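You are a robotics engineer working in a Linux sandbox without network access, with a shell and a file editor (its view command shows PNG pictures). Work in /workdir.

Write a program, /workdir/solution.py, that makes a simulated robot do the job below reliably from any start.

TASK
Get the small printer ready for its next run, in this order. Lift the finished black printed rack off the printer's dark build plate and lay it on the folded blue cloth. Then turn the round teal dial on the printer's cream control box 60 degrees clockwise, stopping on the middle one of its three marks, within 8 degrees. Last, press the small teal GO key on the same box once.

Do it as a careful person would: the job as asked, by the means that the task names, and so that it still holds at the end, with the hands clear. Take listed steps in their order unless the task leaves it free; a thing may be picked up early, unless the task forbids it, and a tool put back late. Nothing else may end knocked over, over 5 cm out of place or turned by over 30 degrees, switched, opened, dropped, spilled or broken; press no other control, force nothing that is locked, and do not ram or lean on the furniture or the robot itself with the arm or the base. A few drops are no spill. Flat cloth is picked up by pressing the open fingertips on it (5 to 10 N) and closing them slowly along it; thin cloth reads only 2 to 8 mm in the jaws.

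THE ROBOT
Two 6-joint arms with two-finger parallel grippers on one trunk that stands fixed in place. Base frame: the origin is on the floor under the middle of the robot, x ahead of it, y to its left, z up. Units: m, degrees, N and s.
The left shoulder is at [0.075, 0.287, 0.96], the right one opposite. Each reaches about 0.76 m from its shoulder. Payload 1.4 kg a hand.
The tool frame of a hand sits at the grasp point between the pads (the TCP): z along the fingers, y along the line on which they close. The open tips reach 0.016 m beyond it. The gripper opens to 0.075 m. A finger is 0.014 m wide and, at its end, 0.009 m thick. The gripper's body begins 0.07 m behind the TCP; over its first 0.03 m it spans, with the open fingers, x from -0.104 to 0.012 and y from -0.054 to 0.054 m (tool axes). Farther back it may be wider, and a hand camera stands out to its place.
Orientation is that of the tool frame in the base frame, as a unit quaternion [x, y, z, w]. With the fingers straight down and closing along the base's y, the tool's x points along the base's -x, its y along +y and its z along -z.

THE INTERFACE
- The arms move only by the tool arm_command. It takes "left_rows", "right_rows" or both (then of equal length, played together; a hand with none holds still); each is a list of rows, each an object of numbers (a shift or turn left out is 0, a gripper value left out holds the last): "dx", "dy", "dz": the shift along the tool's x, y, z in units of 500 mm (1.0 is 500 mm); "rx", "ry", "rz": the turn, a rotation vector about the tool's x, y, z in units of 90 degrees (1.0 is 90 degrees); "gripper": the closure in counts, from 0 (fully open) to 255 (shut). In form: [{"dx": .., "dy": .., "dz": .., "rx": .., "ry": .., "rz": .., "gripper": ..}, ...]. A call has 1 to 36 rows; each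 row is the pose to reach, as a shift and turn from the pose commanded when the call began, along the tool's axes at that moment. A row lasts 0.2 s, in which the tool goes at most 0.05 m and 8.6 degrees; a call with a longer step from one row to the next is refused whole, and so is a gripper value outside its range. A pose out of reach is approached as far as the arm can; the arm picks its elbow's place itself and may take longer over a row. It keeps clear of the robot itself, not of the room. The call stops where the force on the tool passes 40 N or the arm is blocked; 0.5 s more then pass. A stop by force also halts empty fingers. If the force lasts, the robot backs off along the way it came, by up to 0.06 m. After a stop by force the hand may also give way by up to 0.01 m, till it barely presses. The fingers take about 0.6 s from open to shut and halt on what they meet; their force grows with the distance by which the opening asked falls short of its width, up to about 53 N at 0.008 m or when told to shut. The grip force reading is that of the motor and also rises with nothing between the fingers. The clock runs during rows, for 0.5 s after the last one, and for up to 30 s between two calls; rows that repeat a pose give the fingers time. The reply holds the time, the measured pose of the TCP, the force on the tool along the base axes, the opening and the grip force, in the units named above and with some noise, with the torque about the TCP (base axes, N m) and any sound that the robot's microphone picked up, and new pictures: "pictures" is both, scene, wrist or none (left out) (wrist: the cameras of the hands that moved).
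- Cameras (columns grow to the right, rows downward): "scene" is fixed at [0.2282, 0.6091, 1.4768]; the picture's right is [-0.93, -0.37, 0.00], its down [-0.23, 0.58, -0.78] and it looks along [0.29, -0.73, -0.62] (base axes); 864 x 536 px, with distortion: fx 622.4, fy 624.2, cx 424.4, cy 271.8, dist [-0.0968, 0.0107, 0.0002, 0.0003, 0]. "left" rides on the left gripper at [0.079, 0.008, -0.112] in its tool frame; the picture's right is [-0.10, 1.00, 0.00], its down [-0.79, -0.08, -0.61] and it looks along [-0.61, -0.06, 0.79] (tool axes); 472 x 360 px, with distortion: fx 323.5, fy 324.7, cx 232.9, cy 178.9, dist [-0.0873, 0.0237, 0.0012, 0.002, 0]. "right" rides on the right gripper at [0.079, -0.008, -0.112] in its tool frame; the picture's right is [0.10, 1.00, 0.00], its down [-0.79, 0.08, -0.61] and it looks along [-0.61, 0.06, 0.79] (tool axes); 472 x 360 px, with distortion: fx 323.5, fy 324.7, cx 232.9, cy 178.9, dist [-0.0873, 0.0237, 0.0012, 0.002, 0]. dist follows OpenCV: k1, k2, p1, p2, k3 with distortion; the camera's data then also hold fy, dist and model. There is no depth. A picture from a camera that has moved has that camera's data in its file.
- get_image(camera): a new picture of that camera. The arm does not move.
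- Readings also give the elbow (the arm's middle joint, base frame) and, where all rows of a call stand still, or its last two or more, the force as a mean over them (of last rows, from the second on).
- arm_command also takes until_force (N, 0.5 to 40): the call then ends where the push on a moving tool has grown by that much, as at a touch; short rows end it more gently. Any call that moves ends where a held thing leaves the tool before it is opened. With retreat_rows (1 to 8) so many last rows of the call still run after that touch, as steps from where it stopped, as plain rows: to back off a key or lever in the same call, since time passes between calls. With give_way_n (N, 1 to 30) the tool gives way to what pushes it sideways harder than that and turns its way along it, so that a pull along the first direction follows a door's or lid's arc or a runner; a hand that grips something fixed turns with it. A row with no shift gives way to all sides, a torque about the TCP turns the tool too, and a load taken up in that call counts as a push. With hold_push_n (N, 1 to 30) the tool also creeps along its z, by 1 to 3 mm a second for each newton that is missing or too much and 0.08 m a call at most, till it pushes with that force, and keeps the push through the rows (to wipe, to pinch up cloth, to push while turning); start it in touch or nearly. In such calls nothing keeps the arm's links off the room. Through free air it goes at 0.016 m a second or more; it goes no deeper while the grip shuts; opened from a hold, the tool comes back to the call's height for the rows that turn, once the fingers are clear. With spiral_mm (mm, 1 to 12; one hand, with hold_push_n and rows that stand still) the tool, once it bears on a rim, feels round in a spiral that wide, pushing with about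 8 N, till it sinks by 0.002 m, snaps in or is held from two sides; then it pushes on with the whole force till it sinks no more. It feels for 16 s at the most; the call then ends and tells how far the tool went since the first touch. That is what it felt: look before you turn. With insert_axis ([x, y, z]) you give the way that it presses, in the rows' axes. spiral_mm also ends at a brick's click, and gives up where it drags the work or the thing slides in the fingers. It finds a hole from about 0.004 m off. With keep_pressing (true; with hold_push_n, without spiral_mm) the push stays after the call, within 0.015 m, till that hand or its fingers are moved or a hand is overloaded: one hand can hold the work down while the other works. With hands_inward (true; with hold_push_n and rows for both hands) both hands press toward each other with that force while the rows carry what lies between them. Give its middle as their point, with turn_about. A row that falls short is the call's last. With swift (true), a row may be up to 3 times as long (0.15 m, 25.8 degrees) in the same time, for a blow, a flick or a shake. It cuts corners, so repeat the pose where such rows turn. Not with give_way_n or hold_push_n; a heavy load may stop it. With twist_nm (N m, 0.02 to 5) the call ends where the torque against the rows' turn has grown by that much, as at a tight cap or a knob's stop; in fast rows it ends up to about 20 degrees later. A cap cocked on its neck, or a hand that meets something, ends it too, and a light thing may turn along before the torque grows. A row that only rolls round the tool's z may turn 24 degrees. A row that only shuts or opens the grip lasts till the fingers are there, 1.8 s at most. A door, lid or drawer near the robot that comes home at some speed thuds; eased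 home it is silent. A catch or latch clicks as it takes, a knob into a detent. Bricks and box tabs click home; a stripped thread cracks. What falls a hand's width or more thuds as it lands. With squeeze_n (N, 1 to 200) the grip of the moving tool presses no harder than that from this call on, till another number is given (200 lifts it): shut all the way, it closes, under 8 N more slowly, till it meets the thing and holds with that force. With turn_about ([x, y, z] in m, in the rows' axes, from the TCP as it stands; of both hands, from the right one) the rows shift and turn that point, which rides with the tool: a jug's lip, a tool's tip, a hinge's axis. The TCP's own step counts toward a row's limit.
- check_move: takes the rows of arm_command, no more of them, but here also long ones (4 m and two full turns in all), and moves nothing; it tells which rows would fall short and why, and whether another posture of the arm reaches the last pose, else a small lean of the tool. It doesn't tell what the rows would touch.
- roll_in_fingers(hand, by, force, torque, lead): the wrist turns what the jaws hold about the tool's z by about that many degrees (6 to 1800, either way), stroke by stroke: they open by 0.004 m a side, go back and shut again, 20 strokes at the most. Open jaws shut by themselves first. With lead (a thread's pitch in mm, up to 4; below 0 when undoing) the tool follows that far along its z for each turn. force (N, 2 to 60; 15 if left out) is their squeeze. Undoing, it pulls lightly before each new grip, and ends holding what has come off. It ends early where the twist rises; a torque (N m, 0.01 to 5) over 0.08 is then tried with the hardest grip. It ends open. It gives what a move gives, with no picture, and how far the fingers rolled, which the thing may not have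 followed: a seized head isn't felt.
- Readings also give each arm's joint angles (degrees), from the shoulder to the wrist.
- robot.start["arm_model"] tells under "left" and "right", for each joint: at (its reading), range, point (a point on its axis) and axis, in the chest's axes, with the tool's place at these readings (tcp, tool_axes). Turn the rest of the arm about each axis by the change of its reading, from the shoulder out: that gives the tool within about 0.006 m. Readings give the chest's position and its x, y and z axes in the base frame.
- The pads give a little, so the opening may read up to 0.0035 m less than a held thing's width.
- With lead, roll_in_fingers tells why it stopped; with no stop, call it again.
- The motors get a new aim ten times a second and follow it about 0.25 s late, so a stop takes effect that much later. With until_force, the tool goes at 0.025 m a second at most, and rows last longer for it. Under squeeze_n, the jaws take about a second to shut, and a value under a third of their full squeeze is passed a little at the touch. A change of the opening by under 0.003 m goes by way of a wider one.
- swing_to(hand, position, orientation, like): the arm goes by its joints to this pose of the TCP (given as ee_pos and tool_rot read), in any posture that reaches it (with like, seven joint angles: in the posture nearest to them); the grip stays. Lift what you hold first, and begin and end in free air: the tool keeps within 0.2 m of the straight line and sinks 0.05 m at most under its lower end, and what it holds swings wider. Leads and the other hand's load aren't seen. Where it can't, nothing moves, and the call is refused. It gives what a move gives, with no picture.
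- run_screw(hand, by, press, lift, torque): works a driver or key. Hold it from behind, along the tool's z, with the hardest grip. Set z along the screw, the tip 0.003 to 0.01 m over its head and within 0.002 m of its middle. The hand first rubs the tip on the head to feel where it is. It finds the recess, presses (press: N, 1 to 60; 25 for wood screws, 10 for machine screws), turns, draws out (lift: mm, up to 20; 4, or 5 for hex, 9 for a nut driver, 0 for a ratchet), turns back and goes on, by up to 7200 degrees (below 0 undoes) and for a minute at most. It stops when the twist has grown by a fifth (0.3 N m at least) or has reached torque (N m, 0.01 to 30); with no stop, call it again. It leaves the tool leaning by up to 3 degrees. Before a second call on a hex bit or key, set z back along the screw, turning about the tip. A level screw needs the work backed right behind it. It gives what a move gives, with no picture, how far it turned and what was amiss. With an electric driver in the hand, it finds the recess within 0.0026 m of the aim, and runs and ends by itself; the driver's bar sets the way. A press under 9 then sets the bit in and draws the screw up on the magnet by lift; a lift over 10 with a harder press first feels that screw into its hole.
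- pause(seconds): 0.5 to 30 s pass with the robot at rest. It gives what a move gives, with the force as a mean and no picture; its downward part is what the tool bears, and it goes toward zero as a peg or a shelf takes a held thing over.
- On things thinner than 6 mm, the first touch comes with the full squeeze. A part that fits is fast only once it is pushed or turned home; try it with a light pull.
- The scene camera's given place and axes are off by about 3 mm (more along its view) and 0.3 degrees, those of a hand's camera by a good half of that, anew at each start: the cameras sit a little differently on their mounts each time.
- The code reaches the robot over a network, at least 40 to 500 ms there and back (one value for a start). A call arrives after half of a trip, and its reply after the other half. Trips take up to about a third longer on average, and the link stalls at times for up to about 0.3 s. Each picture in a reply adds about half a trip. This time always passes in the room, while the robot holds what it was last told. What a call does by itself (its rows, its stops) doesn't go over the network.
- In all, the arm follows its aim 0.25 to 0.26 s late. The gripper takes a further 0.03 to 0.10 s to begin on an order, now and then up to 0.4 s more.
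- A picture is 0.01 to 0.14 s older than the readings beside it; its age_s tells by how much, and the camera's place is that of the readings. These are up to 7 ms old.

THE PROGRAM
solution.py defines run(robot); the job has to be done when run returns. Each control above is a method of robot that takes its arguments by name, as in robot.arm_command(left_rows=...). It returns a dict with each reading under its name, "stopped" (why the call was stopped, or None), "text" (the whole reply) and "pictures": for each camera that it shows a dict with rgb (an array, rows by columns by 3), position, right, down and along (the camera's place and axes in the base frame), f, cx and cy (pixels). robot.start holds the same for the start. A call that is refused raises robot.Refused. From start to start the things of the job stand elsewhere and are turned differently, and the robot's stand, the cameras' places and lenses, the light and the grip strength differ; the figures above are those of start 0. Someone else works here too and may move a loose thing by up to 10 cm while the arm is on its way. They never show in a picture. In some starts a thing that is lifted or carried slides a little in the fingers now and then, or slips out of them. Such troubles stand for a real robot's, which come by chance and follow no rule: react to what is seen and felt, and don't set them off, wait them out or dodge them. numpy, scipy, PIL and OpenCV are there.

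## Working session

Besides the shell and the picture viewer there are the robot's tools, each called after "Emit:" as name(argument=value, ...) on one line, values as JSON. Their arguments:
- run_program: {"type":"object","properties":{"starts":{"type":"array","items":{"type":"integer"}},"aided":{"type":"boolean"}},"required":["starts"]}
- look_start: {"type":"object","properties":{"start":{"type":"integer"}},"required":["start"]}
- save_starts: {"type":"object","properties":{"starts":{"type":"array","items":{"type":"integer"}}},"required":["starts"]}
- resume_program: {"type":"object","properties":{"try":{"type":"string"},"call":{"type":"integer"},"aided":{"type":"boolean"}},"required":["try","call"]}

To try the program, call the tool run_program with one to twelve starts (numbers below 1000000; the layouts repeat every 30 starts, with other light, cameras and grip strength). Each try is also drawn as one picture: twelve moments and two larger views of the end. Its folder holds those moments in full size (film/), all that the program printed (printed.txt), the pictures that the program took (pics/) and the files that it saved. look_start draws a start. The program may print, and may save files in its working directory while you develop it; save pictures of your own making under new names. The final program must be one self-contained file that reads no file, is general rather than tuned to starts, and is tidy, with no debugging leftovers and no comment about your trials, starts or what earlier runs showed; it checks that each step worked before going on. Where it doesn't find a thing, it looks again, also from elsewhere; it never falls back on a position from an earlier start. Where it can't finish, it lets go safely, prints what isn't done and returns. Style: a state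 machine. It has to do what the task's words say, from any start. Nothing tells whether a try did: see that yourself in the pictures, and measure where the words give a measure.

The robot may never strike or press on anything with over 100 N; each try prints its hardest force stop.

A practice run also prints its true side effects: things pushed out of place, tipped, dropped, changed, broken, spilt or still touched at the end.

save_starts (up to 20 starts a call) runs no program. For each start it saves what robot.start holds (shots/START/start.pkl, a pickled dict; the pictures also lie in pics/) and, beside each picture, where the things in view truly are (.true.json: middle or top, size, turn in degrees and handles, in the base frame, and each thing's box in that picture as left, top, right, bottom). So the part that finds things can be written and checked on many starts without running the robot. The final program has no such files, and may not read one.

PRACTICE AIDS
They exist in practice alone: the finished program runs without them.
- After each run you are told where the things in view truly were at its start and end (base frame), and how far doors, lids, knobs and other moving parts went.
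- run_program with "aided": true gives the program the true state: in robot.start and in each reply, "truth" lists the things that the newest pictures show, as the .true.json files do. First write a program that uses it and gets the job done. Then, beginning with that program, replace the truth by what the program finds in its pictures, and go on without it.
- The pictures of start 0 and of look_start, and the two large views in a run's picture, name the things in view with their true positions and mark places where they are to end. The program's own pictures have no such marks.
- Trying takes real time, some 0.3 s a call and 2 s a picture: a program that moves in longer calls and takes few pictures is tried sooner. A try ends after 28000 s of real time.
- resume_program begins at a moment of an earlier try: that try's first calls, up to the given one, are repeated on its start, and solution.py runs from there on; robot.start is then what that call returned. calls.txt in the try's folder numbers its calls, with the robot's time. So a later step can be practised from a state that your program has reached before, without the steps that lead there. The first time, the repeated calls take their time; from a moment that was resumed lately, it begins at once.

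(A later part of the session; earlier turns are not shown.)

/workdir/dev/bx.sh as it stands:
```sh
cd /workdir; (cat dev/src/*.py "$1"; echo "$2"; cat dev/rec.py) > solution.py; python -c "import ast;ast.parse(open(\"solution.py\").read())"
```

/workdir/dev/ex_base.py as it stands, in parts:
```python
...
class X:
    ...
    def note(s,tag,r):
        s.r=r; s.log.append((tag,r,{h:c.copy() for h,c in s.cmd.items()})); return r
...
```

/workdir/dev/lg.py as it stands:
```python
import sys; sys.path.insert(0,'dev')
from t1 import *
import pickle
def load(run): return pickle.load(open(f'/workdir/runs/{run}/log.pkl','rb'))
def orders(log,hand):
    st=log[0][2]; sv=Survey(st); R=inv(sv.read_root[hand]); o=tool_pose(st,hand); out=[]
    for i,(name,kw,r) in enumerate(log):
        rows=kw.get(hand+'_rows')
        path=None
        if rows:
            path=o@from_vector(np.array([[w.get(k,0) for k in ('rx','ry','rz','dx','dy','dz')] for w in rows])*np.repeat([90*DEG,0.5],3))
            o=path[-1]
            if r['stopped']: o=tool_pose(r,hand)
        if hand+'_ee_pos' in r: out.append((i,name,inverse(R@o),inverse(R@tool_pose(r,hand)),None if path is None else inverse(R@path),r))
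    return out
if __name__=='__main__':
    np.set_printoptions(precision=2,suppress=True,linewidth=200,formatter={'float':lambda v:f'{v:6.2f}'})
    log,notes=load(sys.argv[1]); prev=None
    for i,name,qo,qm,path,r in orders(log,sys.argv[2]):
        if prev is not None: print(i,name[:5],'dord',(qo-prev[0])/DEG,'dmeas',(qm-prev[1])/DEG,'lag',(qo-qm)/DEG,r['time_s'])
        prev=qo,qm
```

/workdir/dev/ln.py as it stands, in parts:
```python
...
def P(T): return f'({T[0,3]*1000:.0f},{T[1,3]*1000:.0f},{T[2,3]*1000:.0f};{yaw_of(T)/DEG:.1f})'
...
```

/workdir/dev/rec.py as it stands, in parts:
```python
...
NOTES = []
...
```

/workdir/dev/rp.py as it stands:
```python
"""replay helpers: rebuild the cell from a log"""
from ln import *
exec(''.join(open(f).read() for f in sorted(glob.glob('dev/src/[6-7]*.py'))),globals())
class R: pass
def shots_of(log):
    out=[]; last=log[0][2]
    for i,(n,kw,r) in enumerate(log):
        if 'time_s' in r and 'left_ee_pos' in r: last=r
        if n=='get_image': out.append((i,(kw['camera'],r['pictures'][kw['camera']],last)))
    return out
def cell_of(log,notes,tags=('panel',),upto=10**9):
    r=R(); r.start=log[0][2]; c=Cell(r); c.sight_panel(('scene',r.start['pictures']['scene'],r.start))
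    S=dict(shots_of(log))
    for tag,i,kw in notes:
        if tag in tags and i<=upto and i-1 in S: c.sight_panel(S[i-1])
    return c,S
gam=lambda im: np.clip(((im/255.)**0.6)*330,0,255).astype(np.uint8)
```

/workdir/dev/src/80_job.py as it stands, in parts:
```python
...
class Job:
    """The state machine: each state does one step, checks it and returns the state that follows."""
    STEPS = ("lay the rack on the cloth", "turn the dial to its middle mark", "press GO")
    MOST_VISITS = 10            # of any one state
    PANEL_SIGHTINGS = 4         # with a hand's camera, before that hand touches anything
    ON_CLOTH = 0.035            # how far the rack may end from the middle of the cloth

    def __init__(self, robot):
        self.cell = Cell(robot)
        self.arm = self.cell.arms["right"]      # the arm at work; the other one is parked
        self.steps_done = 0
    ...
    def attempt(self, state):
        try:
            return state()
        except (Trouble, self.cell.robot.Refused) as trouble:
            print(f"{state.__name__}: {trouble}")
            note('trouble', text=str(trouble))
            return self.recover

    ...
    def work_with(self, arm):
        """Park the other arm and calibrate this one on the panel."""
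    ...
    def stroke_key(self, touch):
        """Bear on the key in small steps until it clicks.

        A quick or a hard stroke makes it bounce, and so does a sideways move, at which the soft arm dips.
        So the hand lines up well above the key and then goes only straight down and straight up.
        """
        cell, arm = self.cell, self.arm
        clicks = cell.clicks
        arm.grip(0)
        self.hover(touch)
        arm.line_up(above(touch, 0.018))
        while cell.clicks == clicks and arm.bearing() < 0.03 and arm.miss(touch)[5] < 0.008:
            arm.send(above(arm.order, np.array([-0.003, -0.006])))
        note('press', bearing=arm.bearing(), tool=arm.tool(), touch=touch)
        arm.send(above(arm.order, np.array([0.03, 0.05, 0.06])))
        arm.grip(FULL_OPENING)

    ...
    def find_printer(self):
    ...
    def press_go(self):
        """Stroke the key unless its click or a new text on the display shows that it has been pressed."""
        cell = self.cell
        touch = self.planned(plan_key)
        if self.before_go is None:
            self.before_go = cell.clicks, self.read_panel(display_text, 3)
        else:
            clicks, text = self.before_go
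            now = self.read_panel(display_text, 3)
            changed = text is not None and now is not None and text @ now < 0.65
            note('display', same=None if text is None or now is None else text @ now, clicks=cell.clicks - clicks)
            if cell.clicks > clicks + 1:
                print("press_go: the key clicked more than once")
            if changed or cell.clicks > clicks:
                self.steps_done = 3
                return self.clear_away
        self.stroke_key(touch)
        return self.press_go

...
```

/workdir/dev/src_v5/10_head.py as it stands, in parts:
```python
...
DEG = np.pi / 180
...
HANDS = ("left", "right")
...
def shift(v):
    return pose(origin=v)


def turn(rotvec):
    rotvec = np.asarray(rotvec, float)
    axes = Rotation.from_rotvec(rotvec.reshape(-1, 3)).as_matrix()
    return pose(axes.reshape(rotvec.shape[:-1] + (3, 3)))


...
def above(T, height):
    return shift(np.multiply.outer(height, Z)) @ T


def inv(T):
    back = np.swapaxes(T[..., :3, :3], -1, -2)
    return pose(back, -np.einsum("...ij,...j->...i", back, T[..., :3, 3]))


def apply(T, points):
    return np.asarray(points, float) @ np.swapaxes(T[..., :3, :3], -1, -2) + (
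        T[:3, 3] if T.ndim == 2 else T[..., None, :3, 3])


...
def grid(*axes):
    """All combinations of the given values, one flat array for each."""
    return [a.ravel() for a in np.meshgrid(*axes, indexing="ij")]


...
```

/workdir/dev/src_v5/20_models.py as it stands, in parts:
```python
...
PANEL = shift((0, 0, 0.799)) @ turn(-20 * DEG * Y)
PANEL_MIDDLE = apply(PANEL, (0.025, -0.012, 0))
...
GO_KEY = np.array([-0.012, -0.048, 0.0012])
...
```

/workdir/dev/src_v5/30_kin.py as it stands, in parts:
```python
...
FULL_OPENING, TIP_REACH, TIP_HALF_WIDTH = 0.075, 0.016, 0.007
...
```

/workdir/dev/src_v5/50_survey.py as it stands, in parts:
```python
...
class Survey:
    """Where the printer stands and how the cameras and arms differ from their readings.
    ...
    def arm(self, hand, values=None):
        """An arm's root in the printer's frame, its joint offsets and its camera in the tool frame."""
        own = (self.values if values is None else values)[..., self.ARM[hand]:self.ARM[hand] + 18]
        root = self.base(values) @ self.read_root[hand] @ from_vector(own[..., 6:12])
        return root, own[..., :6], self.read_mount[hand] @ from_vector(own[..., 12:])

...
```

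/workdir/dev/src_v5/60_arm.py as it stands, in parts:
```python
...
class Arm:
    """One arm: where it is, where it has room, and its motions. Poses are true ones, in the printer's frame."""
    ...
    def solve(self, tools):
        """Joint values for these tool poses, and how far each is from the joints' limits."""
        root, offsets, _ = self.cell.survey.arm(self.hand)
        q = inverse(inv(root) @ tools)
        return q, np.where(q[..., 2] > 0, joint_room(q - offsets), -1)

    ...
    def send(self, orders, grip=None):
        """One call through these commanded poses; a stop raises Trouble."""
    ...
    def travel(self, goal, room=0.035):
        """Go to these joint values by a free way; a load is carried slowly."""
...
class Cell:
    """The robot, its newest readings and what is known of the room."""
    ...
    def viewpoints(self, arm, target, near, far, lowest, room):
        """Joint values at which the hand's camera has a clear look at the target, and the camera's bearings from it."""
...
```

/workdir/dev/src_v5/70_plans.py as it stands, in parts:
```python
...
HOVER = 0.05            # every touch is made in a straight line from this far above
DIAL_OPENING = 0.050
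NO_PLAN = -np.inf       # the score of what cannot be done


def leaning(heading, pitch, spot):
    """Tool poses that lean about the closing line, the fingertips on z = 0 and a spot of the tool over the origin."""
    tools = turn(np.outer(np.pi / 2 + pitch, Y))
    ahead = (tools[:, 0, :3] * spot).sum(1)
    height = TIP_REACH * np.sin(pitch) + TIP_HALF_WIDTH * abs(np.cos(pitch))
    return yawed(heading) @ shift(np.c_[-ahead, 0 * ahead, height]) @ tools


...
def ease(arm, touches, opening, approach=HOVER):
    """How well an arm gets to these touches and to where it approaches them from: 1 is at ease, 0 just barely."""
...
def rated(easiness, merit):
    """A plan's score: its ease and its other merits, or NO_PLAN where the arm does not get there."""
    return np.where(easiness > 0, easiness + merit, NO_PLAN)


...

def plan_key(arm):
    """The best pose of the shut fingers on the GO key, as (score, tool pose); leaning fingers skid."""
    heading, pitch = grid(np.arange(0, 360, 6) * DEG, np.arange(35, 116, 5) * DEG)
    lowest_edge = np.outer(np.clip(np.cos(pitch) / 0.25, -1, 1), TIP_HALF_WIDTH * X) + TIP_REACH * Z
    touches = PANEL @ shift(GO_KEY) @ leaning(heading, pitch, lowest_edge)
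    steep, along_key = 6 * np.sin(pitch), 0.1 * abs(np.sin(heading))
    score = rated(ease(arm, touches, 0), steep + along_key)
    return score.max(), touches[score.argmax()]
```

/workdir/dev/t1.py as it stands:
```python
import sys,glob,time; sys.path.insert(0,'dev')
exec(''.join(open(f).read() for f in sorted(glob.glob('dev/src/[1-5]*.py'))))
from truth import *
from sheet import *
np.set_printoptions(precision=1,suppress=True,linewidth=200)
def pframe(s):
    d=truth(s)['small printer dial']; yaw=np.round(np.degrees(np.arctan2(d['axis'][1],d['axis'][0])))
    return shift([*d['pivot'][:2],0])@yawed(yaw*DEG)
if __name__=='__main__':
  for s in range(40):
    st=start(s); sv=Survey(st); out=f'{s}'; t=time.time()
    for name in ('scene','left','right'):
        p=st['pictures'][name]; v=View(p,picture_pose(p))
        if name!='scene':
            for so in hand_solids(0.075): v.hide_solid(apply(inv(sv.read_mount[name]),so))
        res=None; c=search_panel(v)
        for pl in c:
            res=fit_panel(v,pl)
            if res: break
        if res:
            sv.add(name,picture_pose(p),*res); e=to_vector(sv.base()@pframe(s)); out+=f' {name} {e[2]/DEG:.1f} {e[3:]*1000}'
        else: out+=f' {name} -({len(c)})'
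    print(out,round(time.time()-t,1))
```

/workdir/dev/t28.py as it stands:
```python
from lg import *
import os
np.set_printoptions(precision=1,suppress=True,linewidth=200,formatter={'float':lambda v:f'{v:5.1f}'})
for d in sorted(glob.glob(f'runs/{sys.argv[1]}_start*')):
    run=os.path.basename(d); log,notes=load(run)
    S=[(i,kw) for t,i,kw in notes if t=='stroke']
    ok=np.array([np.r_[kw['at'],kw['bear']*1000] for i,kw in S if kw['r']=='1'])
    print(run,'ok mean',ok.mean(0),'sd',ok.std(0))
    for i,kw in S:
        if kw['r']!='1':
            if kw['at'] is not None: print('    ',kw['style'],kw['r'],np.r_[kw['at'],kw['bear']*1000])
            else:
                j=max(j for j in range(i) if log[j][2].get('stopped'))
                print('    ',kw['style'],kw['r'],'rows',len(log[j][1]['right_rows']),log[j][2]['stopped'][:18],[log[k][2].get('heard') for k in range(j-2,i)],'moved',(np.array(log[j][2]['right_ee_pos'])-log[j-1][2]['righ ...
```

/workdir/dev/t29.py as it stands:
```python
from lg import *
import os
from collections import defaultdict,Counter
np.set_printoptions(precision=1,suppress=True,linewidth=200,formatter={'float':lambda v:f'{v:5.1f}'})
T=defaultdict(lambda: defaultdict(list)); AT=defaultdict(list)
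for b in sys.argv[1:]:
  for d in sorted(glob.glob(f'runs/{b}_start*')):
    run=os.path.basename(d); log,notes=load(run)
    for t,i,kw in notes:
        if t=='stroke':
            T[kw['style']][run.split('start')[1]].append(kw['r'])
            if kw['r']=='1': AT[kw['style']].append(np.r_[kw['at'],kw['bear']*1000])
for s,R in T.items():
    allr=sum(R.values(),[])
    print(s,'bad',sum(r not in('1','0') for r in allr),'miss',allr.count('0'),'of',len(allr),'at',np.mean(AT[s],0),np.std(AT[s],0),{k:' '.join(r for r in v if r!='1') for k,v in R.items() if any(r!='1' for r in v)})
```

Emit:
run_program(starts=[133,123,140,92,12,109], aided=true)

```text
start 133: the program ran to its end; ended at 1328 s after 1017 calls; force stops 0; side effects: none; picture: runs/053_start133/film.png
truly, at the start (base frame, m): printed tool rack middle [0.657, -0.185, 0.86], turned -43.0 degrees; folded cleaning cloth middle [0.355, 0.064, 0.77], turned -154.0 degrees; small printer dial middle [0.5, -0.053, 0.803], turned to 0.0 degrees (shut 0.0, open 120.0); go key middle [0.527, -0.094, 0.794], slid to -0.0 (shut 0.0, open 0.002); usb stick middle [0.332, 0.354, 0.764], turned -25.0 degrees; brass nozzle middle [0.383, 0.405, 0.769], turned -45.0 degrees; nozzle dish middle [0.392, 0.414, 0.767], turned 45.0 degrees; brass nozzle middle [0.4, 0.422, 0.769], turned -45.0 degrees; crimson pla spool middle [0.52, 0.308, 0.81], turned -25.0 degrees; printed enclosure middle [0.314, 0.484, 0.771], turned -45.0 degrees; printed sensor case middle [0.438, 0.488, 0.768], turned -54.0 degrees; dryer dial middle [0.334, 0.563, 0.784], turned to 0.0 degrees (shut 0.0, open 120.0); small printer type key middle [0.549, -0.074, 0.805], slid to -0.0 (shut 0.0, open 0.002); glue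 stick middle [0.463, 0.569, 0.808], turned -45.0 degrees; small printer feed tube middle [0.62, 0.087, 1.117]
truly, at the end (base frame, m): printed tool rack middle [0.657, -0.185, 0.86], turned -43.0 degrees; folded cleaning cloth middle [0.355, 0.064, 0.77], turned -154.0 degrees; small printer dial middle [0.5, -0.053, 0.803], turned to 58.9 degrees (shut 0.0, open 120.0); go key middle [0.527, -0.094, 0.794], slid to -0.0 (shut 0.0, open 0.002); small printer type key middle [0.549, -0.074, 0.805], slid to -0.0 (shut 0.0, open 0.002); small printer bed middle [0.717, -0.141, 0.837], slid to 0.0 (shut 0.0, open 0.17); slate build plate middle [0.721, -0.143, 0.849], turned -45.0 degrees; small printer power switch middle [0.664, 0.117, 0.85], turned to 12.0 degrees (shut -12.0, open 12.0); dryer lid middle [0.372, 0.712, 0.884], turned to -0.0 degrees (shut 0.0, open 95.0); small printer feed tube middle [0.62, 0.087, 1.117]; filament dryer middle [0.378, 0.718, 0.796], turned -45.0 degrees; crimson pla spool middle [0.52, 0.308, 0.81], turned -25.0 degrees; small printer spool turntable middle [0.52, 0.308, 0.778], turned to -0.0 degrees (shut 0.0, open 360.0); small printer head cable middle [0.697, 0.067, 1.186]; large printer cord middle [0.869, -0.317, 0.717]
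truly, parts that move: small printer dial turns from 0 (shut) to 120 (open) degrees: 0 at the start, 0 to 58.9 on the way, 58.9 at the end; go key slides from 0 (shut) to 2 (open) mm: -0 at the start, -0 to 2 on the way, -0 at the end; dryer dial turns from 0 (shut) to 120 (open) degrees: 0 at the start, 0 to 0 on the way, 0 at the end; small printer type key slides from 0 (shut) to 2 (open) mm: -0 at the start, -0 to -0 on the way, -0 at the end; small printer bed slides from 0 (shut) to 170 (open) mm: 0 at the start, 0 to 0 on the way, 0 at the end; small printer power switch turns from -12 (shut) to 12 (open) degrees: 12 at the start, 12 to 12 on the way, 12 at the end; small printer head slides from -15 (shut) to 210 (open) mm: 0 at the start, 0 to 0 on the way, 0 at the end; small printer beam slides from -80 (shut) to 80 (open) mm: 0 at the start, 0 to 0 on the way, 0 at the end
right bend [76, 89]

start 123: the program ran to its end; ended at 1167 s after 953 calls; force stops 0; side effects: none; picture: runs/053_start123/film.png
truly, at the start (base frame, m): printed tool rack middle [0.684, -0.063, 0.86], turned 45.0 degrees; folded cleaning cloth middle [0.317, 0.23, 0.77], turned -46.0 degrees; small printer dial middle [0.499, 0.017, 0.803], turned to 0.0 degrees (shut 0.0, open 120.0); go key middle [0.527, -0.023, 0.794], slid to -0.0 (shut 0.0, open 0.002); small printer feed tube middle [0.62, 0.157, 1.117]; small printer type key middle [0.549, -0.004, 0.805], slid to -0.0 (shut 0.0, open 0.002); usb stick middle [0.332, 0.424, 0.764], turned -25.0 degrees; crimson pla spool middle [0.52, 0.378, 0.81], turned -25.0 degrees
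truly, at the end (base frame, m): printed tool rack middle [0.684, -0.063, 0.86], turned 45.0 degrees; folded cleaning cloth middle [0.317, 0.23, 0.77], turned -46.0 degrees; small printer dial middle [0.499, 0.017, 0.803], turned to 59.7 degrees (shut 0.0, open 120.0); go key middle [0.527, -0.023, 0.794], slid to -0.0 (shut 0.0, open 0.002); small printer type key middle [0.549, -0.004, 0.805], slid to -0.0 (shut 0.0, open 0.002); small printer bed middle [0.716, -0.071, 0.837], slid to 0.0 (shut 0.0, open 0.17); slate build plate middle [0.721, -0.073, 0.849], turned -45.0 degrees; small printer power switch middle [0.664, 0.187, 0.85], turned to 12.0 degrees (shut -12.0, open 12.0); small printer head middle [0.717, 0.073, 0.984], slid to 0.0 (shut -0.015, open 0.21); usb stick middle [0.332, 0.424, 0.764], turned -25.0 degrees; art brush middle [0.175, 0.571, 0.765], turned -43.0 degrees; printed enclosure middle [0.315, 0.555, 0.771], turned -45.0 degrees; small printer beam middle [0.761, 0.057, 0.986], slid to 0.0 (shut -0.08, open 0.08); marker pen middle [0.18, 0.605, 0.769], turned -48.0 degrees; brass nozzle middle [0.383, 0.475, 0.769], turned -45.0 degrees; nozzle dish middle [0.392, 0.484, 0.767], turned 45.0 degrees
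truly, parts that move: small printer dial turns from 0 (shut) to 120 (open) degrees: 0 at the start, 0 to 59.7 on the way, 59.7 at the end; go key slides from 0 (shut) to 2 (open) mm: -0 at the start, -0 to 2 on the way, -0 at the end; small printer type key slides from 0 (shut) to 2 (open) mm: -0 at the start, -0 to -0 on the way, -0 at the end; dryer dial turns from 0 (shut) to 120 (open) degrees: 0 at the start, 0 to 0 on the way, 0 at the end; dryer start key slides from 0 (shut) to 2 (open) mm: -0 at the start, -0 to -0 on the way, -0 at the end; small printer head slides from -15 (shut) to 210 (open) mm: 0 at the start, 0 to 0 on the way, 0 at the end; small printer power switch turns from -12 (shut) to 12 (open) degrees: 12 at the start, 12 to 12 on the way, 12 at the end; small printer bed slides from 0 (shut) to 170 (open) mm: 0 at the start, 0 to 0 on the way, 0 at the end
right bend [68, 82]

start 140: the program ran to its end; ended at 1251 s after 982 calls; force stops 2, the hardest at 40 N; side effects: none; picture: runs/053_start140/film.png
truly, at the start (base frame, m): printed tool rack middle [0.719, -0.028, 0.86], turned 45.0 degrees; folded cleaning cloth middle [0.406, 0.168, 0.77], turned 145.0 degrees; small printer dial middle [0.535, 0.053, 0.803], turned to 0.0 degrees (shut 0.0, open 120.0); go key middle [0.562, 0.012, 0.794], slid to -0.0 (shut 0.0, open 0.002); small printer feed tube middle [0.655, 0.193, 1.117]; small printer type key middle [0.585, 0.032, 0.805], slid to -0.0 (shut 0.0, open 0.002); usb stick middle [0.368, 0.46, 0.764], turned -25.0 degrees; crimson pla spool middle [0.555, 0.414, 0.81], turned -25.0 degrees
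truly, at the end (base frame, m): printed tool rack middle [0.719, -0.028, 0.86], turned 45.0 degrees; folded cleaning cloth middle [0.406, 0.168, 0.77], turned 145.0 degrees; small printer dial middle [0.535, 0.053, 0.803], turned to 59.2 degrees (shut 0.0, open 120.0); go key middle [0.562, 0.012, 0.794], slid to -0.0 (shut 0.0, open 0.002); small printer type key middle [0.585, 0.032, 0.805], slid to -0.0 (shut 0.0, open 0.002); small printer bed middle [0.752, -0.035, 0.837], slid to 0.0 (shut 0.0, open 0.17); slate build plate middle [0.756, -0.037, 0.849], turned -45.0 degrees; small printer head middle [0.752, 0.108, 0.984], slid to 0.0 (shut -0.015, open 0.21); usb stick middle [0.368, 0.46, 0.764], turned -25.0 degrees; small printer beam middle [0.797, 0.092, 0.986], slid to 0.0 (shut -0.08, open 0.08); art brush middle [0.21, 0.607, 0.765], turned -43.0 degrees; printed enclosure middle [0.35, 0.591, 0.771], turned -45.0 degrees; marker pen middle [0.215, 0.64, 0.769], turned -48.0 degrees; brass nozzle middle [0.418, 0.511, 0.769], turned -45.0 degrees; nozzle dish middle [0.428, 0.52, 0.767], turned 45.0 degrees; brass nozzle middle [0.435, 0.528, 0.769], turned -45.0 degrees
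truly, parts that move: small printer dial turns from 0 (shut) to 120 (open) degrees: 0 at the start, 0 to 59.2 on the way, 59.2 at the end; go key slides from 0 (shut) to 2 (open) mm: -0 at the start, -0 to 2 on the way, -0 at the end; small printer type key slides from 0 (shut) to 2 (open) mm: -0 at the start, -0 to -0 on the way, -0 at the end; dryer dial turns from 0 (shut) to 120 (open) degrees: 0 at the start, 0 to 0 on the way, 0 at the end; small printer bed slides from 0 (shut) to 170 (open) mm: 0 at the start, 0 to 0 on the way, 0 at the end; small printer head slides from -15 (shut) to 210 (open) mm: 0 at the start, 0 to 0 on the way, 0 at the end; small printer power switch turns from -12 (shut) to 12 (open) degrees: 12 at the start, 12 to 12 on the way, 12 at the end; small printer beam slides from -80 (shut) to 80 (open) mm: 0 at the start, 0 to 0 on the way, 0 at the end
right bend [50, 68]

start 92: the program ran to its end; ended at 1517 s after 1041 calls; force stops 2, the hardest at 40 N; side effects: none; picture: runs/053_start92/film.png
truly, at the start (base frame, m): printed tool rack middle [0.755, -0.134, 0.86], turned 45.0 degrees; folded cleaning cloth middle [0.384, 0.159, 0.77], turned 16.0 degrees; small printer dial middle [0.57, -0.053, 0.803], turned to 0.0 degrees (shut 0.0, open 120.0); go key middle [0.597, -0.094, 0.794], slid to -0.0 (shut 0.0, open 0.002); usb stick middle [0.403, 0.354, 0.764], turned -25.0 degrees; printed enclosure middle [0.385, 0.485, 0.771], turned -45.0 degrees; nozzle dish middle [0.463, 0.414, 0.767], turned 45.0 degrees; art brush middle [0.246, 0.501, 0.765], turned -43.0 degrees; marker pen middle [0.251, 0.534, 0.769], turned -48.0 degrees; crimson pla spool middle [0.59, 0.308, 0.81], turned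 -25.0 degrees; printed plaque middle [0.302, 0.564, 0.767], turned -45.0 degrees; dryer dial middle [0.404, 0.563, 0.784], turned to 0.0 degrees (shut 0.0, open 120.0); printed sensor case middle [0.509, 0.488, 0.768], turned -54.0 degrees; dryer start key middle [0.365, 0.612, 0.786], slid to -0.0 (shut 0.0, open 0.002); glue stick middle [0.534, 0.569, 0.808], turned -45.0 degrees; small printer type key middle [0.62, -0.074, 0.805], slid to -0.0 (shut 0.0, open 0.002)
truly, at the end (base frame, m): printed tool rack middle [0.755, -0.134, 0.86], turned 45.0 degrees; folded cleaning cloth middle [0.384, 0.159, 0.77], turned 16.0 degrees; small printer dial middle [0.57, -0.053, 0.803], turned to 59.2 degrees (shut 0.0, open 120.0); go key middle [0.597, -0.094, 0.794], slid to -0.0 (shut 0.0, open 0.002); small printer type key middle [0.62, -0.074, 0.805], slid to -0.0 (shut 0.0, open 0.002); small printer bed middle [0.787, -0.141, 0.837], slid to 0.0 (shut 0.0, open 0.17); slate build plate middle [0.791, -0.143, 0.849], turned -45.0 degrees; small printer power switch middle [0.735, 0.117, 0.85], turned to 12.0 degrees (shut -12.0, open 12.0); small printer head middle [0.788, 0.002, 0.984], slid to 0.0 (shut -0.015, open 0.21); art brush middle [0.246, 0.501, 0.765], turned -43.0 degrees; marker pen middle [0.251, 0.534, 0.769], turned -48.0 degrees; printed plaque middle [0.302, 0.564, 0.767], turned -45.0 degrees; small printer beam middle [0.832, -0.014, 0.986], slid to 0.0 (shut -0.08, open 0.08); printed enclosure middle [0.385, 0.485, 0.771], turned -45.0 degrees; filler tin lid middle [0.165, 0.61, 0.762], turned -20.0 degrees; filler tin middle [0.233, 0.636, 0.771], turned -45.0 degrees
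truly, parts that move: small printer dial turns from 0 (shut) to 120 (open) degrees: 0 at the start, 0 to 59.2 on the way, 59.2 at the end; go key slides from 0 (shut) to 2 (open) mm: -0 at the start, -0 to 2 on the way, -0 at the end; dryer dial turns from 0 (shut) to 120 (open) degrees: 0 at the start, 0 to 0 on the way, 0 at the end; dryer start key slides from 0 (shut) to 2 (open) mm: -0 at the start, -0 to -0 on the way, -0 at the end; small printer type key slides from 0 (shut) to 2 (open) mm: -0 at the start, -0 to -0 on the way, -0 at the end; bench scale tare button slides from 0 (shut) to 2 (open) mm: -0 at the start, -0 to -0 on the way, -0 at the end; dryer lid turns from 0 (shut) to 95 (open) degrees: -0 at the start, -0 to -0 on the way, -0 at the end; small printer bed slides from 0 (shut) to 170 (open) mm: 0 at the start, 0 to 0 on the way, 0 at the end
turn_dial: the right arm was stopped: stopped in row 1 (right hand): the force on the tool passed its limit at 40 N (the readings are from after the stop); the commanded pose is now the measured one
right bend [47, 65]

start 12: the program ran to its end; ended at 1458 s after 1000 calls; force stops 1, the hardest at 40 N; side effects: none; picture: runs/053_start12/film.png
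truly, at the start (base frame, m): printed tool rack middle [0.755, -0.134, 0.86], turned 45.0 degrees; folded cleaning cloth middle [0.414, 0.069, 0.77], turned 82.0 degrees; small printer dial middle [0.57, -0.053, 0.803], turned to 0.0 degrees (shut 0.0, open 120.0); go key middle [0.597, -0.094, 0.794], slid to -0.0 (shut 0.0, open 0.002); usb stick middle [0.403, 0.354, 0.764], turned -25.0 degrees; printed enclosure middle [0.385, 0.485, 0.771], turned -45.0 degrees; nozzle dish middle [0.463, 0.414, 0.767], turned 45.0 degrees; art brush middle [0.246, 0.501, 0.765], turned -43.0 degrees; marker pen middle [0.251, 0.534, 0.769], turned -48.0 degrees; crimson pla spool middle [0.59, 0.308, 0.81], turned -25.0 degrees; printed plaque middle [0.302, 0.564, 0.767], turned -45.0 degrees; dryer dial middle [0.404, 0.563, 0.784], turned to 0.0 degrees (shut 0.0, open 120.0); printed sensor case middle [0.509, 0.488, 0.768], turned -54.0 degrees; small printer type key middle [0.62, -0.074, 0.805], slid to -0.0 (shut 0.0, open 0.002); glue stick middle [0.534, 0.569, 0.808], turned -45.0 degrees; filler tin middle [0.233, 0.636, 0.771], turned -45.0 degrees
truly, at the end (base frame, m): printed tool rack middle [0.755, -0.134, 0.86], turned 45.0 degrees; folded cleaning cloth middle [0.414, 0.069, 0.77], turned 82.0 degrees; small printer dial middle [0.57, -0.053, 0.803], turned to 59.4 degrees (shut 0.0, open 120.0); go key middle [0.597, -0.094, 0.794], slid to -0.0 (shut 0.0, open 0.002); small printer type key middle [0.62, -0.074, 0.805], slid to -0.0 (shut 0.0, open 0.002); small printer bed middle [0.787, -0.141, 0.837], slid to 0.0 (shut 0.0, open 0.17); slate build plate middle [0.791, -0.143, 0.849], turned -45.0 degrees; small printer power switch middle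 [0.735, 0.117, 0.85], turned to 12.0 degrees (shut -12.0, open 12.0); small printer head middle [0.788, 0.002, 0.984], slid to 0.0 (shut -0.015, open 0.21); art brush middle [0.246, 0.501, 0.765], turned -43.0 degrees; marker pen middle [0.251, 0.534, 0.769], turned -48.0 degrees; printed plaque middle [0.302, 0.564, 0.767], turned -45.0 degrees; small printer beam middle [0.832, -0.014, 0.986], slid to 0.0 (shut -0.08, open 0.08); printed enclosure middle [0.385, 0.485, 0.771], turned -45.0 degrees; filler tin lid middle [0.165, 0.61, 0.762], turned -20.0 degrees; filler tin middle [0.233, 0.636, 0.771], turned -45.0 degrees
truly, parts that move: small printer dial turns from 0 (shut) to 120 (open) degrees: 0 at the start, 0 to 59.5 on the way, 59.4 at the end; go key slides from 0 (shut) to 2 (open) mm: -0 at the start, -0 to 2 on the way, -0 at the end; dryer dial turns from 0 (shut) to 120 (open) degrees: 0 at the start, 0 to 0 on the way, 0 at the end; small printer type key slides from 0 (shut) to 2 (open) mm: -0 at the start, -0 to -0 on the way, -0 at the end; dryer lid turns from 0 (shut) to 95 (open) degrees: -0 at the start, -0 to -0 on the way, -0 at the end; small printer head slides from -15 (shut) to 210 (open) mm: 0 at the start, 0 to 0 on the way, 0 at the end; small printer bed slides from 0 (shut) to 170 (open) mm: 0 at the start, 0 to 0 on the way, 0 at the end; small printer beam slides from -80 (shut) to 80 (open) mm: 0 at the start, 0 to 0 on the way, 0 at the end
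right bend [41, 60]

start 109: the program ran to its end; ended at 1217 s after 903 calls; force stops 0; side effects: none; picture: runs/053_start109/film.png
truly, at the start (base frame, m): printed tool rack middle [0.573, -0.253, 0.86], turned 174.0 degrees; folded cleaning cloth middle [0.493, 0.288, 0.77], turned 125.0 degrees; small printer dial middle [0.515, 0.059, 0.803], turned to 0.0 degrees (shut 0.0, open 120.0); go key middle [0.506, 0.011, 0.794], slid to -0.0 (shut 0.0, open 0.002); small printer type key middle [0.536, 0.009, 0.805], slid to -0.0 (shut 0.0, open 0.002); small printer feed tube middle [0.7, 0.073, 1.117]; large printer cord middle [0.59, -0.389, 0.717]
truly, at the end (base frame, m): printed tool rack middle [0.573, -0.253, 0.86], turned 174.0 degrees; folded cleaning cloth middle [0.493, 0.288, 0.77], turned 125.0 degrees; small printer dial middle [0.515, 0.059, 0.803], turned to 59.6 degrees (shut 0.0, open 120.0); go key middle [0.506, 0.011, 0.794], slid to -0.0 (shut 0.0, open 0.002); small printer type key middle [0.536, 0.009, 0.805], slid to -0.0 (shut 0.0, open 0.002); small printer bed middle [0.607, -0.157, 0.837], slid to 0.0 (shut 0.0, open 0.17); slate build plate middle [0.608, -0.161, 0.849], turned -90.0 degrees; small printer power switch middle [0.752, 0.062, 0.85], turned to 12.0 degrees (shut -12.0, open 12.0); small printer head middle [0.708, -0.056, 0.984], slid to 0.0 (shut -0.015, open 0.21); small printer beam middle [0.728, -0.098, 0.986], slid to 0.0 (shut -0.08, open 0.08); small printer feed tube middle [0.7, 0.073, 1.117]; crimson pla spool middle [0.785, 0.3, 0.81], turned -70.0 degrees; small printer spool turntable middle [0.785, 0.3, 0.778], turned to -0.0 degrees (shut 0.0, open 360.0); small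 printer head cable middle [0.739, 0.004, 1.186]; large printer cord middle [0.59, -0.389, 0.717]
truly, parts that move: small printer dial turns from 0 (shut) to 120 (open) degrees: 0 at the start, 0 to 59.6 on the way, 59.6 at the end; go key slides from 0 (shut) to 2 (open) mm: -0 at the start, -0 to 2 on the way, -0 at the end; small printer type key slides from 0 (shut) to 2 (open) mm: -0 at the start, -0 to -0 on the way, -0 at the end; small printer bed slides from 0 (shut) to 170 (open) mm: 0 at the start, 0 to 0 on the way, 0 at the end; small printer head slides from -15 (shut) to 210 (open) mm: 0 at the start, 0 to 0 on the way, 0 at the end; small printer power switch turns from -12 (shut) to 12 (open) degrees: 12 at the start, 12 to 12 on the way, 12 at the end; small printer beam slides from -80 (shut) to 80 (open) mm: 0 at the start, 0 to 0 on the way, 0 at the end; small printer spool turntable turns from 0 (shut) to 360 (open) degrees: -0 at the start, -0 to -0 on the way, -0 at the end
right bend [39, 55]
```

```bash
cd /workdir && python dev/t29.py 053
```

```text
(0, 'normal', 'normal', 0) bad 20 miss 0 of 150 at [ -3.2  -2.8   0.0   8.2] [  2.3   1.4   0.8   2.1] {'109': '2 2 2 1+ 1+ 3 1+', '12': '1+ STOP 2', '123': '1+', '140': 'STOP 2 2', '92': '3 2 2 2 STOP 2'}
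(0, 'straight', 'pivot', 0) bad 1 miss 0 of 150 at [  3.4  -0.5   0.1  13.7] [  1.8   1.2   0.8   2.6] {'109': '1++'}
(10, 'normal', 'normal', 0) bad 0 miss 0 of 150 at [ -2.7  -2.6  -0.2   7.6] [  2.6   1.4   0.9   2.1] {}
(10, 'straight', 'pivot', 0) bad 1 miss 4 of 150 at [  3.8  -0.3   0.3  12.9] [  2.1   1.4   0.8   2.1] {'109': '0', '123': '0 0 0', '140': 'STOP'}
```

```bash
cd /workdir && python dev/t28.py 053 | grep -v "'normal'" ; python - <<'E'
import sys; sys.path.insert(0,'dev')
from lg import *
np.set_printoptions(precision=2,suppress=True,linewidth=200,formatter={'float':lambda v:f'{v:6.2f}'})
log,notes=load('053_start92'); prev=None
j=[i for i,(n,k,r) in enumerate(log) if r.get('stopped')][0]
print([(t,i,{a:b for a,b in kw.items() if a in('height','angle','opening')}) for t,i,kw in notes if t in('down','shut','pointer','trouble')])
for i,name,qo,qm,path,r in orders(log,'right'):
    if j-6<=i<=j+2 and prev is not None: print(i,name[:5],0 if path is None else len(path),'dord',(qo-prev[0])/DEG,'dmeas',(qm-prev[1])/DEG,r['right_wrist_force'],r['right_opening'],r.get('heard') or '')
    prev=qo,qm
log,notes=load('053_start140'); prev=None
j=[i for t,i,kw in notes if t=='stroke' and kw['r']=='STOP' and kw['style'][0]==10][0]
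t=None
for i,name,qo,qm,path,r in orders(log,'right'):
    if j-8<=i<=j and prev is not None: print(i,name[:5],0 if path is None else len(path),np.array(r['right_ee_pos'])*1000,r['right_wrist_force'],r.get('heard') or '',(r['stopped'] or '')[:20])
    prev=qo,qm
print(np.mean([np.array(r['right_ee_pos'])*1000 for n,k,r in log if r.get('heard')],0))
E
```

```text
053_start109 ok mean [  1.8   0.6   1.1  11.3] sd [  3.0   1.6   0.5   2.7]
     (10, 'straight', 'pivot', 0) 0 [  5.7   3.9  -0.4  34.2]
     (0, 'straight', 'pivot', 0) 1++ [  0.7   0.0   0.8  15.1]
053_start12 ok mean [  0.3  -1.9   0.1  10.2] sd [  4.0   1.5   0.6   3.7]
053_start123 ok mean [  0.4  -1.8  -0.6  10.8] sd [  4.5   1.5   0.6   3.4]
     (10, 'straight', 'pivot', 0) 0 [  5.8  -1.4  -2.6  31.6]
     (10, 'straight', 'pivot', 0) 0 [  5.9  -1.2  -2.1  32.1]
     (10, 'straight', 'pivot', 0) 0 [  6.3  -2.2  -2.6  34.1]
053_start133 ok mean [ -0.6  -2.1  -0.7   8.8] sd [  4.0   1.5   0.6   2.8]
053_start140 ok mean [ -0.4  -1.6  -0.0  12.3] sd [  3.7   1.6   0.6   3.8]
     (10, 'straight', 'pivot', 0) STOP rows 6 stopped in row 6 ( [None, 'click', None, None] moved [  2.1   1.3   5.1] F before [-2.1, -1.9, 5.1]
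053_start92 ok mean [  1.1  -2.2   0.5  10.6] sd [  4.0   1.4   0.6   3.6]
[('pointer', 20, {'angle': np.float64(1.0445167530438542)}), ('down', 40, {'height': np.float64(-9.67483249036949e-05)}), ('trouble', 41, {}), ('pointer', 51, {'angle': np.float64(1.0166325138904626)}), ('down', 66, {'height': np.float64(-0.00010846164181199658)}), ('shut', 67, {'opening': 0.0325}), ('pointer', 75, {'angle': np.float64(0.01593582661541403)})]
34 arm_c 2 dord [ -0.13  -0.40   0.02   0.14   0.13  -0.11] dmeas [ -0.05  -0.06   0.33   0.01   0.02  -0.07] [-6.5, -1.9, -0.8] 0.0499 
35 arm_c 2 dord [ -0.08  -0.32  -0.34   0.14   0.11  -0.03] dmeas [ -0.15   0.13  -0.86   0.83   0.06   0.09] [13.8, 4.7, -0.1] 0.0499 
36 arm_c 6 dord [  0.82   2.35   1.40  -3.82  -0.31   0.76] dmeas [  0.64   0.31   1.70  -3.76  -0.02   0.54] [-0.1, -0.1, 1.6] 0.0499 
37 arm_c 2 dord [  0.00   0.31   0.92  -1.24  -0.00   0.00] dmeas [  0.01   0.56   0.74  -1.05   0.00   0.00] [-1.4, -1.5, 1.4] 0.0499 
38 arm_c 2 dord [  0.00   0.45   1.02  -1.46  -0.00   0.00] dmeas [ -0.00   0.37   1.00  -1.47  -0.05  -0.01] [-2.8, -1.1, 1.1] 0.0499 
39 arm_c 2 dord [ -0.00   0.29   0.54  -0.83   0.00   0.00] dmeas [  0.01   0.13   0.47  -0.75   0.04   0.03] [0.6, 0.5, 2.1] 0.0499 
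40 arm_c 2 dord [ -0.23  -1.02  -0.34  -0.07   0.53  -0.04] dmeas [ -0.00  -0.17   0.46  -0.93   0.46   0.03] [0.1, -0.2, 0.6] 0.0328 
41 arm_c 13 dord [ -8.26   1.02 -12.33  21.84  15.23  64.36] dmeas [ -7.96   1.57 -13.30  22.25  14.66  63.97] [-10.7, -1.7, -1.8] 0.033 
42 pause 0 dord [  0.00   0.00   0.00   0.00   0.00   0.00] dmeas [  0.02  -0.10   0.12  -0.10  -0.10   0.02] [-3.2, 0.6, -1.5] 0.033 
907 arm_c 2 [557.10  23.90 849.60] [3.5, 1.0, -0.3]  
908 arm_c 2 [558.00  24.60 848.90] [-0.6, 0.3, 1.2]  
909 arm_c 2 [557.50  24.50 842.30] [-0.2, -0.1, 2.2]  
910 arm_c 2 [557.90  23.70 834.90] [-5.0, -3.3, 1.9]  
911 arm_c 2 [557.60  24.40 832.40] [-1.8, -1.7, 2.4]  
912 arm_c 2 [558.30  24.50 830.50] [-2.1, -1.9, 5.1] click 
913 arm_c 6 [560.40  25.80 835.60] [1.9, 2.1, 1.0]  stopped in row 6 (ri
914 arm_c 7 [541.70   9.00 872.50] [2.4, 3.5, -0.8]  
915 arm_c 5 [559.90  13.50 886.80] [-6.3, -5.4, -1.0]  
[557.26  21.20 827.25]
```

```bash
cd /workdir && cp -r dev/src dev/src_v6 && python - <<'E'
p='dev/src/70_plans.py'; s=open(p).read()
i=s.index('def plan_key(arm):')
s=s[:i]+'''def plan_key(arm):
    """The best pose of the shut fingers on the GO key, as (score, tool pose).

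    Flat fingertips and a stretched arm chatter on it, and fingers that lean far skid. So the hand
    is canted a little onto the edge of one fingertip, to the side that lets the elbow bend.
    """
    heading, pitch, cant = grid(np.arange(0, 360, 6) * DEG, np.arange(40, 111, 10) * DEG, KEY_CANTS)
    spot = np.c_[TIP_HALF_WIDTH * np.clip(np.cos(pitch) / 0.25, -1, 1), 0 * cant, TIP_REACH + 0 * cant]
    canted = shift(spot) @ turn(np.outer(cant, X)) @ shift(-spot - np.outer(0.012 * np.sin(cant), Y))
    touches = PANEL @ shift(GO_KEY) @ leaning(heading, pitch, spot) @ canted
    steep, along_key = 6 * np.sin(pitch) * np.cos(cant), 0.1 * abs(np.sin(heading))
    bent = np.minimum(arm.solve(touches)[0][:, 2], 50 * DEG) * 2 + 0.1 * arm.solve(touches)[0][:, 2]
    score = rated(ease(arm, touches, 0), steep + along_key + bent)
    return score.max(), touches[score.argmax()]


'''
s=s.replace("DIAL_OPENING = 0.050\n","DIAL_OPENING = 0.050\nKEY_CANTS = np.array([-20, -15, -10, 10, 15, 20]) * DEG\n")
open(p,'w').write(s)
E
cat > dev/t30.py <<'E'
from rp import *
import os,time
np.set_printoptions(precision=1,suppress=True,linewidth=200,formatter={'float':lambda v:f'{v:6.1f}'})
RUNS="047_start120 040_start91 040_start92 047_start123 047_start124 034_start65 034_start66 040_start97 031_start8 040_start99 021_start40 038_start11 031_start12 047_start133 049_start494 034_start75 034_start76 034_start77 033_start18 040_start109 047_start140 047_start141 030_start22 031_start23 047_start144 032_start25 033_start26 032_start27 047_start148 031_start29".split()
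if __name__=='__main__':
  import pickle
  cache=pickle.load(open('dev/surv.pkl','rb')) if os.path.exists('dev/surv.pkl') else {}
  for L,run in enumerate(RUNS):
    if run not in cache:
        log,notes=load(run); i=[i for t,i,kw in notes if t=='press' and 'height' not in kw][0]
        c,S=cell_of(log,notes,('panel',),upto=i)
        cache[run]=(c.survey.__dict__,{k:v for k,v in log[i-1][2].items() if k!='pictures'}); pickle.dump(cache,open('dev/surv.pkl','wb'))
    sv,reply=cache[run]
    c=Cell.__new__(Cell); c.reply=reply; c.survey=Survey.__new__(Survey); c.survey.__dict__=sv; c.arms={h:Arm(c,h) for h in HANDS}; c.rack=c.cloth=None
    s=f'{L:2d}'
    for h in ('right','left'):
        t0=time.time(); sc,T=plan_key(c.arms[h]); P=inv(PANEL)@T
        s+=f" | {h[0]} {sc:5.2f}"
        if sc>NO_PLAN: s+=f" bend {c.arms[h].solve(T)[0][2]/DEG:3.0f} roll {c.arms[h].solve(T)[0][5]/DEG:4.0f} x-lean {np.degrees(np.arcsin(P[2,0])):3.0f} cant {np.degrees(np.arcsin(P[2,1])):3.0f} line {np.degrees(np.arctan(P[1,1]/P[0,1])):3.0f} tip {(apply(P,[0,0,TIP_REACH])-GO_KEY)*1000}"
    print(s,round(time.time()-t0,1))
E
python dev/t30.py
```

```text
 0 | r  8.84 bend  52 roll  -98 x-lean  -0 cant -10 line  -6 tip [   2.0   -0.2    0.4] | l  7.74 bend  29 roll -100 x-lean  -0 cant -20 line -60 tip [   1.9   -3.3    1.4] 0.1
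 1 | r  8.89 bend  79 roll  -99 x-lean  -0 cant -10 line  -6 tip [   2.0   -0.2    0.4] | l  7.89 bend  33 roll -100 x-lean  -0 cant -20 line -66 tip [   1.6   -3.5    1.4] 0.1
 2 | r  8.87 bend  66 roll  -98 x-lean  -0 cant -10 line -12 tip [   2.0   -0.4    0.4] | l  6.72 bend  36 roll  -14 x-lean -40 cant -15 line  29 tip [   0.1   -5.9    5.6] 0.0
 3 | r  8.90 bend  83 roll  -99 x-lean  -0 cant -10 line  -0 tip [   2.1    0.0    0.4] | l  8.68 bend  54 roll -101 x-lean  -0 cant -15 line -66 tip [   1.2   -2.7    0.8] 0.1
 4 | r  8.87 bend  67 roll  -98 x-lean  -0 cant -10 line -12 tip [   2.0   -0.4    0.4] | l  6.64 bend  48 roll    3 x-lean -50 cant  -6 line  16 tip [  -0.2   -4.7    5.6] 0.0
 5 | r  8.86 bend  60 roll  -96 x-lean  -0 cant -10 line  -6 tip [   2.0   -0.2    0.4] | l  7.88 bend  33 roll -101 x-lean  -0 cant -20 line -60 tip [   1.9   -3.3    1.4] 0.1
 6 | r  8.88 bend  71 roll  -97 x-lean  -0 cant -10 line -12 tip [   2.0   -0.4    0.4] | l  6.80 bend  38 roll  -14 x-lean -40 cant -15 line  29 tip [   0.1   -5.9    5.6] 0.0
 7 | r  8.85 bend  54 roll  -98 x-lean  -0 cant -10 line  -6 tip [   2.0   -0.2    0.4] | l  7.59 bend  35 roll -101 x-lean  10 cant -20 line -56 tip [  -2.0   -5.6    2.6] 0.1
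 8 | r  8.90 bend  88 roll -100 x-lean  -0 cant -10 line -12 tip [   2.0   -0.4    0.4] | l  6.73 bend  36 roll  -18 x-lean -40 cant -15 line  29 tip [   0.1   -5.9    5.6] 0.0
 9 | r  8.88 bend  72 roll -100 x-lean  -0 cant -10 line  -6 tip [   2.0   -0.2    0.4] | l  7.72 bend  28 roll  -99 x-lean  -0 cant -20 line -66 tip [   1.6   -3.5    1.4] 0.1
10 | r  8.91 bend  91 roll -101 x-lean  -0 cant -10 line  -6 tip [   2.0   -0.2    0.4] | l  7.85 bend  42 roll -105 x-lean  10 cant -20 line -62 tip [  -2.6   -5.4    2.6] 0.1
11 | r  8.86 bend  58 roll  -99 x-lean  -0 cant -10 line  -0 tip [   2.1    0.0    0.4] | l  8.55 bend  46 roll -101 x-lean  -0 cant -15 line -60 tip [   1.5   -2.6    0.8] 0.1
12 | r  8.86 bend  61 roll  -98 x-lean  -0 cant -10 line -12 tip [   2.0   -0.4    0.4] | l  6.62 bend  47 roll    3 x-lean -50 cant  -6 line  16 tip [  -0.2   -4.7    5.6] 0.0
13 | r  8.91 bend  91 roll -101 x-lean  -0 cant -10 line  -6 tip [   2.0   -0.2    0.4] | l  7.87 bend  33 roll  -99 x-lean  -0 cant -20 line -72 tip [   1.2   -3.7    1.4] 0.1
14 | r  8.85 bend  54 roll  -98 x-lean  -0 cant -10 line  -6 tip [   2.0   -0.2    0.4] | l  7.54 bend  33 roll -101 x-lean  10 cant -20 line -56 tip [  -2.0   -5.6    2.6] 0.0
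15 | r  8.73 bend  51 roll  -95 x-lean  -0 cant -15 line -12 tip [   2.9   -0.6    0.8] | l  6.44 bend  42 roll    7 x-lean -50 cant  -6 line  16 tip [  -0.2   -4.7    5.6] 0.0
16 | r  8.84 bend  52 roll  -98 x-lean  -0 cant -10 line  -6 tip [   2.0   -0.2    0.4] | l  7.74 bend  29 roll -101 x-lean  -0 cant -20 line -60 tip [   1.9   -3.3    1.4] 0.1
17 | r  8.91 bend  90 roll  -93 x-lean  -0 cant -10 line -12 tip [   2.0   -0.4    0.4] | l  7.93 bend  44 roll -105 x-lean  10 cant -20 line -62 tip [  -2.6   -5.4    2.6] 0.1
18 | r  8.88 bend  73 roll  -99 x-lean  -0 cant -10 line  -6 tip [   2.0   -0.2    0.4] | l  7.83 bend  31 roll -100 x-lean  -0 cant -20 line -66 tip [   1.6   -3.5    1.4] 0.1
19 | r  8.86 bend  67 roll  -74 x-lean  -0 cant -10 line  24 tip [   1.9    0.8    0.4] | l  8.89 bend  81 roll -101 x-lean  -0 cant -10 line -18 tip [   2.0   -0.6    0.4] 0.2
20 | r  8.87 bend  68 roll  -97 x-lean  -0 cant -10 line  -0 tip [   2.1    0.0    0.4] | l  8.67 bend  52 roll  -96 x-lean  -0 cant -15 line -66 tip [   1.2   -2.7    0.8] 0.1
21 | r  8.90 bend  88 roll  -99 x-lean  -0 cant -10 line -12 tip [   2.0   -0.4    0.4] | l  6.82 bend  39 roll  -18 x-lean -40 cant -15 line  29 tip [   0.1   -5.9    5.6] 0.0
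22 | r  8.89 bend  76 roll  -99 x-lean  -0 cant -10 line  -6 tip [   2.0   -0.2    0.4] | l  7.89 bend  33 roll  -99 x-lean  -0 cant -20 line -66 tip [   1.6   -3.5    1.4] 0.1
23 | r  8.93 bend  99 roll -100 x-lean  -0 cant -10 line  -0 tip [   2.1    0.0    0.4] | l  8.66 bend  53 roll -101 x-lean  -0 cant -15 line -72 tip [   0.9   -2.9    0.8] 0.1
24 | r  8.86 bend  61 roll  -99 x-lean  -0 cant -10 line  -0 tip [   2.1    0.0    0.4] | l  8.53 bend  57 roll -100 x-lean  -0 cant -20 line -60 tip [   1.9   -3.3    1.4] 0.1
25 | r  8.88 bend  71 roll  -99 x-lean  -0 cant -10 line  -6 tip [   2.0   -0.2    0.4] | l  7.91 bend  43 roll -105 x-lean  10 cant -20 line -56 tip [  -2.0   -5.6    2.6] 0.1
26 | r  8.90 bend  84 roll  -93 x-lean  -0 cant -10 line -18 tip [   2.0   -0.6    0.4] | l  6.70 bend  49 roll    4 x-lean -50 cant  -6 line  10 tip [  -0.6   -4.6    5.6] 0.0
27 | r  8.87 bend  68 roll  -91 x-lean  -0 cant -10 line -18 tip [   2.0   -0.6    0.4] | l  6.75 bend  37 roll  -13 x-lean -40 cant -15 line  29 tip [   0.1   -5.9    5.6] 0.0
28 | r  8.71 bend  51 roll  -86 x-lean  -0 cant -15 line  36 tip [   2.4    1.8    0.8] | l  8.89 bend  77 roll -100 x-lean  -0 cant -10 line -12 tip [   2.0   -0.4    0.4] 0.2
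29 | r  8.90 bend  84 roll -100 x-lean  -0 cant -10 line  -0 tip [   2.1    0.0    0.4] | l  8.67 bend  50 roll -101 x-lean  -0 cant -15 line -66 tip [   1.2   -2.7    0.8] 0.1
```

```bash
cd /workdir && python - <<'E'
p='dev/src/70_plans.py'; s=open(p).read()
old=s[s.index('    heading, pitch, cant = grid('):]
new='''    heading, pitch, cant = grid(np.arange(0, 360, 6) * DEG, np.arange(40, 111, 10) * DEG, KEY_CANTS)
    lowest_edge = np.outer(np.clip(np.cos(pitch) / 0.25, -1, 1), TIP_HALF_WIDTH * X) + TIP_REACH * Z
    canted = shift(lowest_edge) @ turn(np.outer(cant, X)) @ shift(-lowest_edge - np.outer(0.012 * np.sin(cant), Y))
    touches = PANEL @ shift(GO_KEY) @ leaning(heading, pitch, lowest_edge) @ canted
    bend = arm.solve(touches)[0][:, 2]
    steep, along_key = 6 * np.sin(pitch) * np.cos(cant), 0.1 * abs(np.sin(heading))
    bent = 2 * np.minimum(bend, 50 * DEG) + 0.1 * bend
    score = rated(ease(arm, touches, 0), steep + along_key + bent)
    return score.max(), touches[score.argmax()]


'''
s=s.replace(old,new); open(p,'w').write(s)
p='dev/src/80_job.py'; s=open(p).read()
s=s.replace("arm.send(above(arm.order, np.array([0.03, 0.05, 0.06])))","arm.send(above(arm.order, np.array([0.003, 0.01, 0.02, 0.03, 0.04, 0.05, 0.06])))")
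s=s.replace('"press GO")','"press GO just once")')
s=s.replace('''                print("press_go: the key clicked more than once")
''','''                print("press_go: the key clicked more than once")
                return self.clear_away
''')
open(p,'w').write(s)
E
cat > dev/xk10.py <<'E'


def run(robot):
    job=Job(robot); cell=job.cell
    job.find_printer(); job.work_with(job.arm)
    job.steps_done=1; state=job.turn_dial
    while job.steps_done==1: state=job.attempt(state)
    rng=np.random.default_rng(1)
    hands=['right']+['left']*int(plan_key(cell.arms['left'])[0]>plan_key(cell.arms['right'])[0]-0.5)
    for hand in hands:
        arm=cell.arms[hand]; job.work_with(arm); touch=plan_key(arm)[1]
        q,_=cell.viewpoints(arm,PANEL_MIDDLE,0.2,0.28,40*DEG,0.04)
        q=q[np.argsort(np.linalg.norm(q-arm.solve(touch)[0],axis=1))[:len(q)//2+1]]
        for rep in range(REPS//len(hands)):
            c0=cell.clicks; at=bear=None
            try:
                arm.travel(q[rng.integers(len(q))])
                t=shift(np.r_[rng.normal(0,0.0007,2),0])@touch
                job.stroke_key(t); r=str(cell.clicks-c0)
                kw=[k for tag,i,k in NOTES if tag=='press'][-1]
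                at=(inv(PANEL)@kw['tool']-inv(PANEL)@t)[:3,3]*1000; bear=kw['bearing']
            except Trouble as e:
                r='STOP'; print(e); job.attempt(job.recover)
            note('stroke',style=hand,r=r,at=at,bear=bear)
E
sh dev/bx.sh dev/xk10.py "REPS=60"
```

```text
(no output)
```

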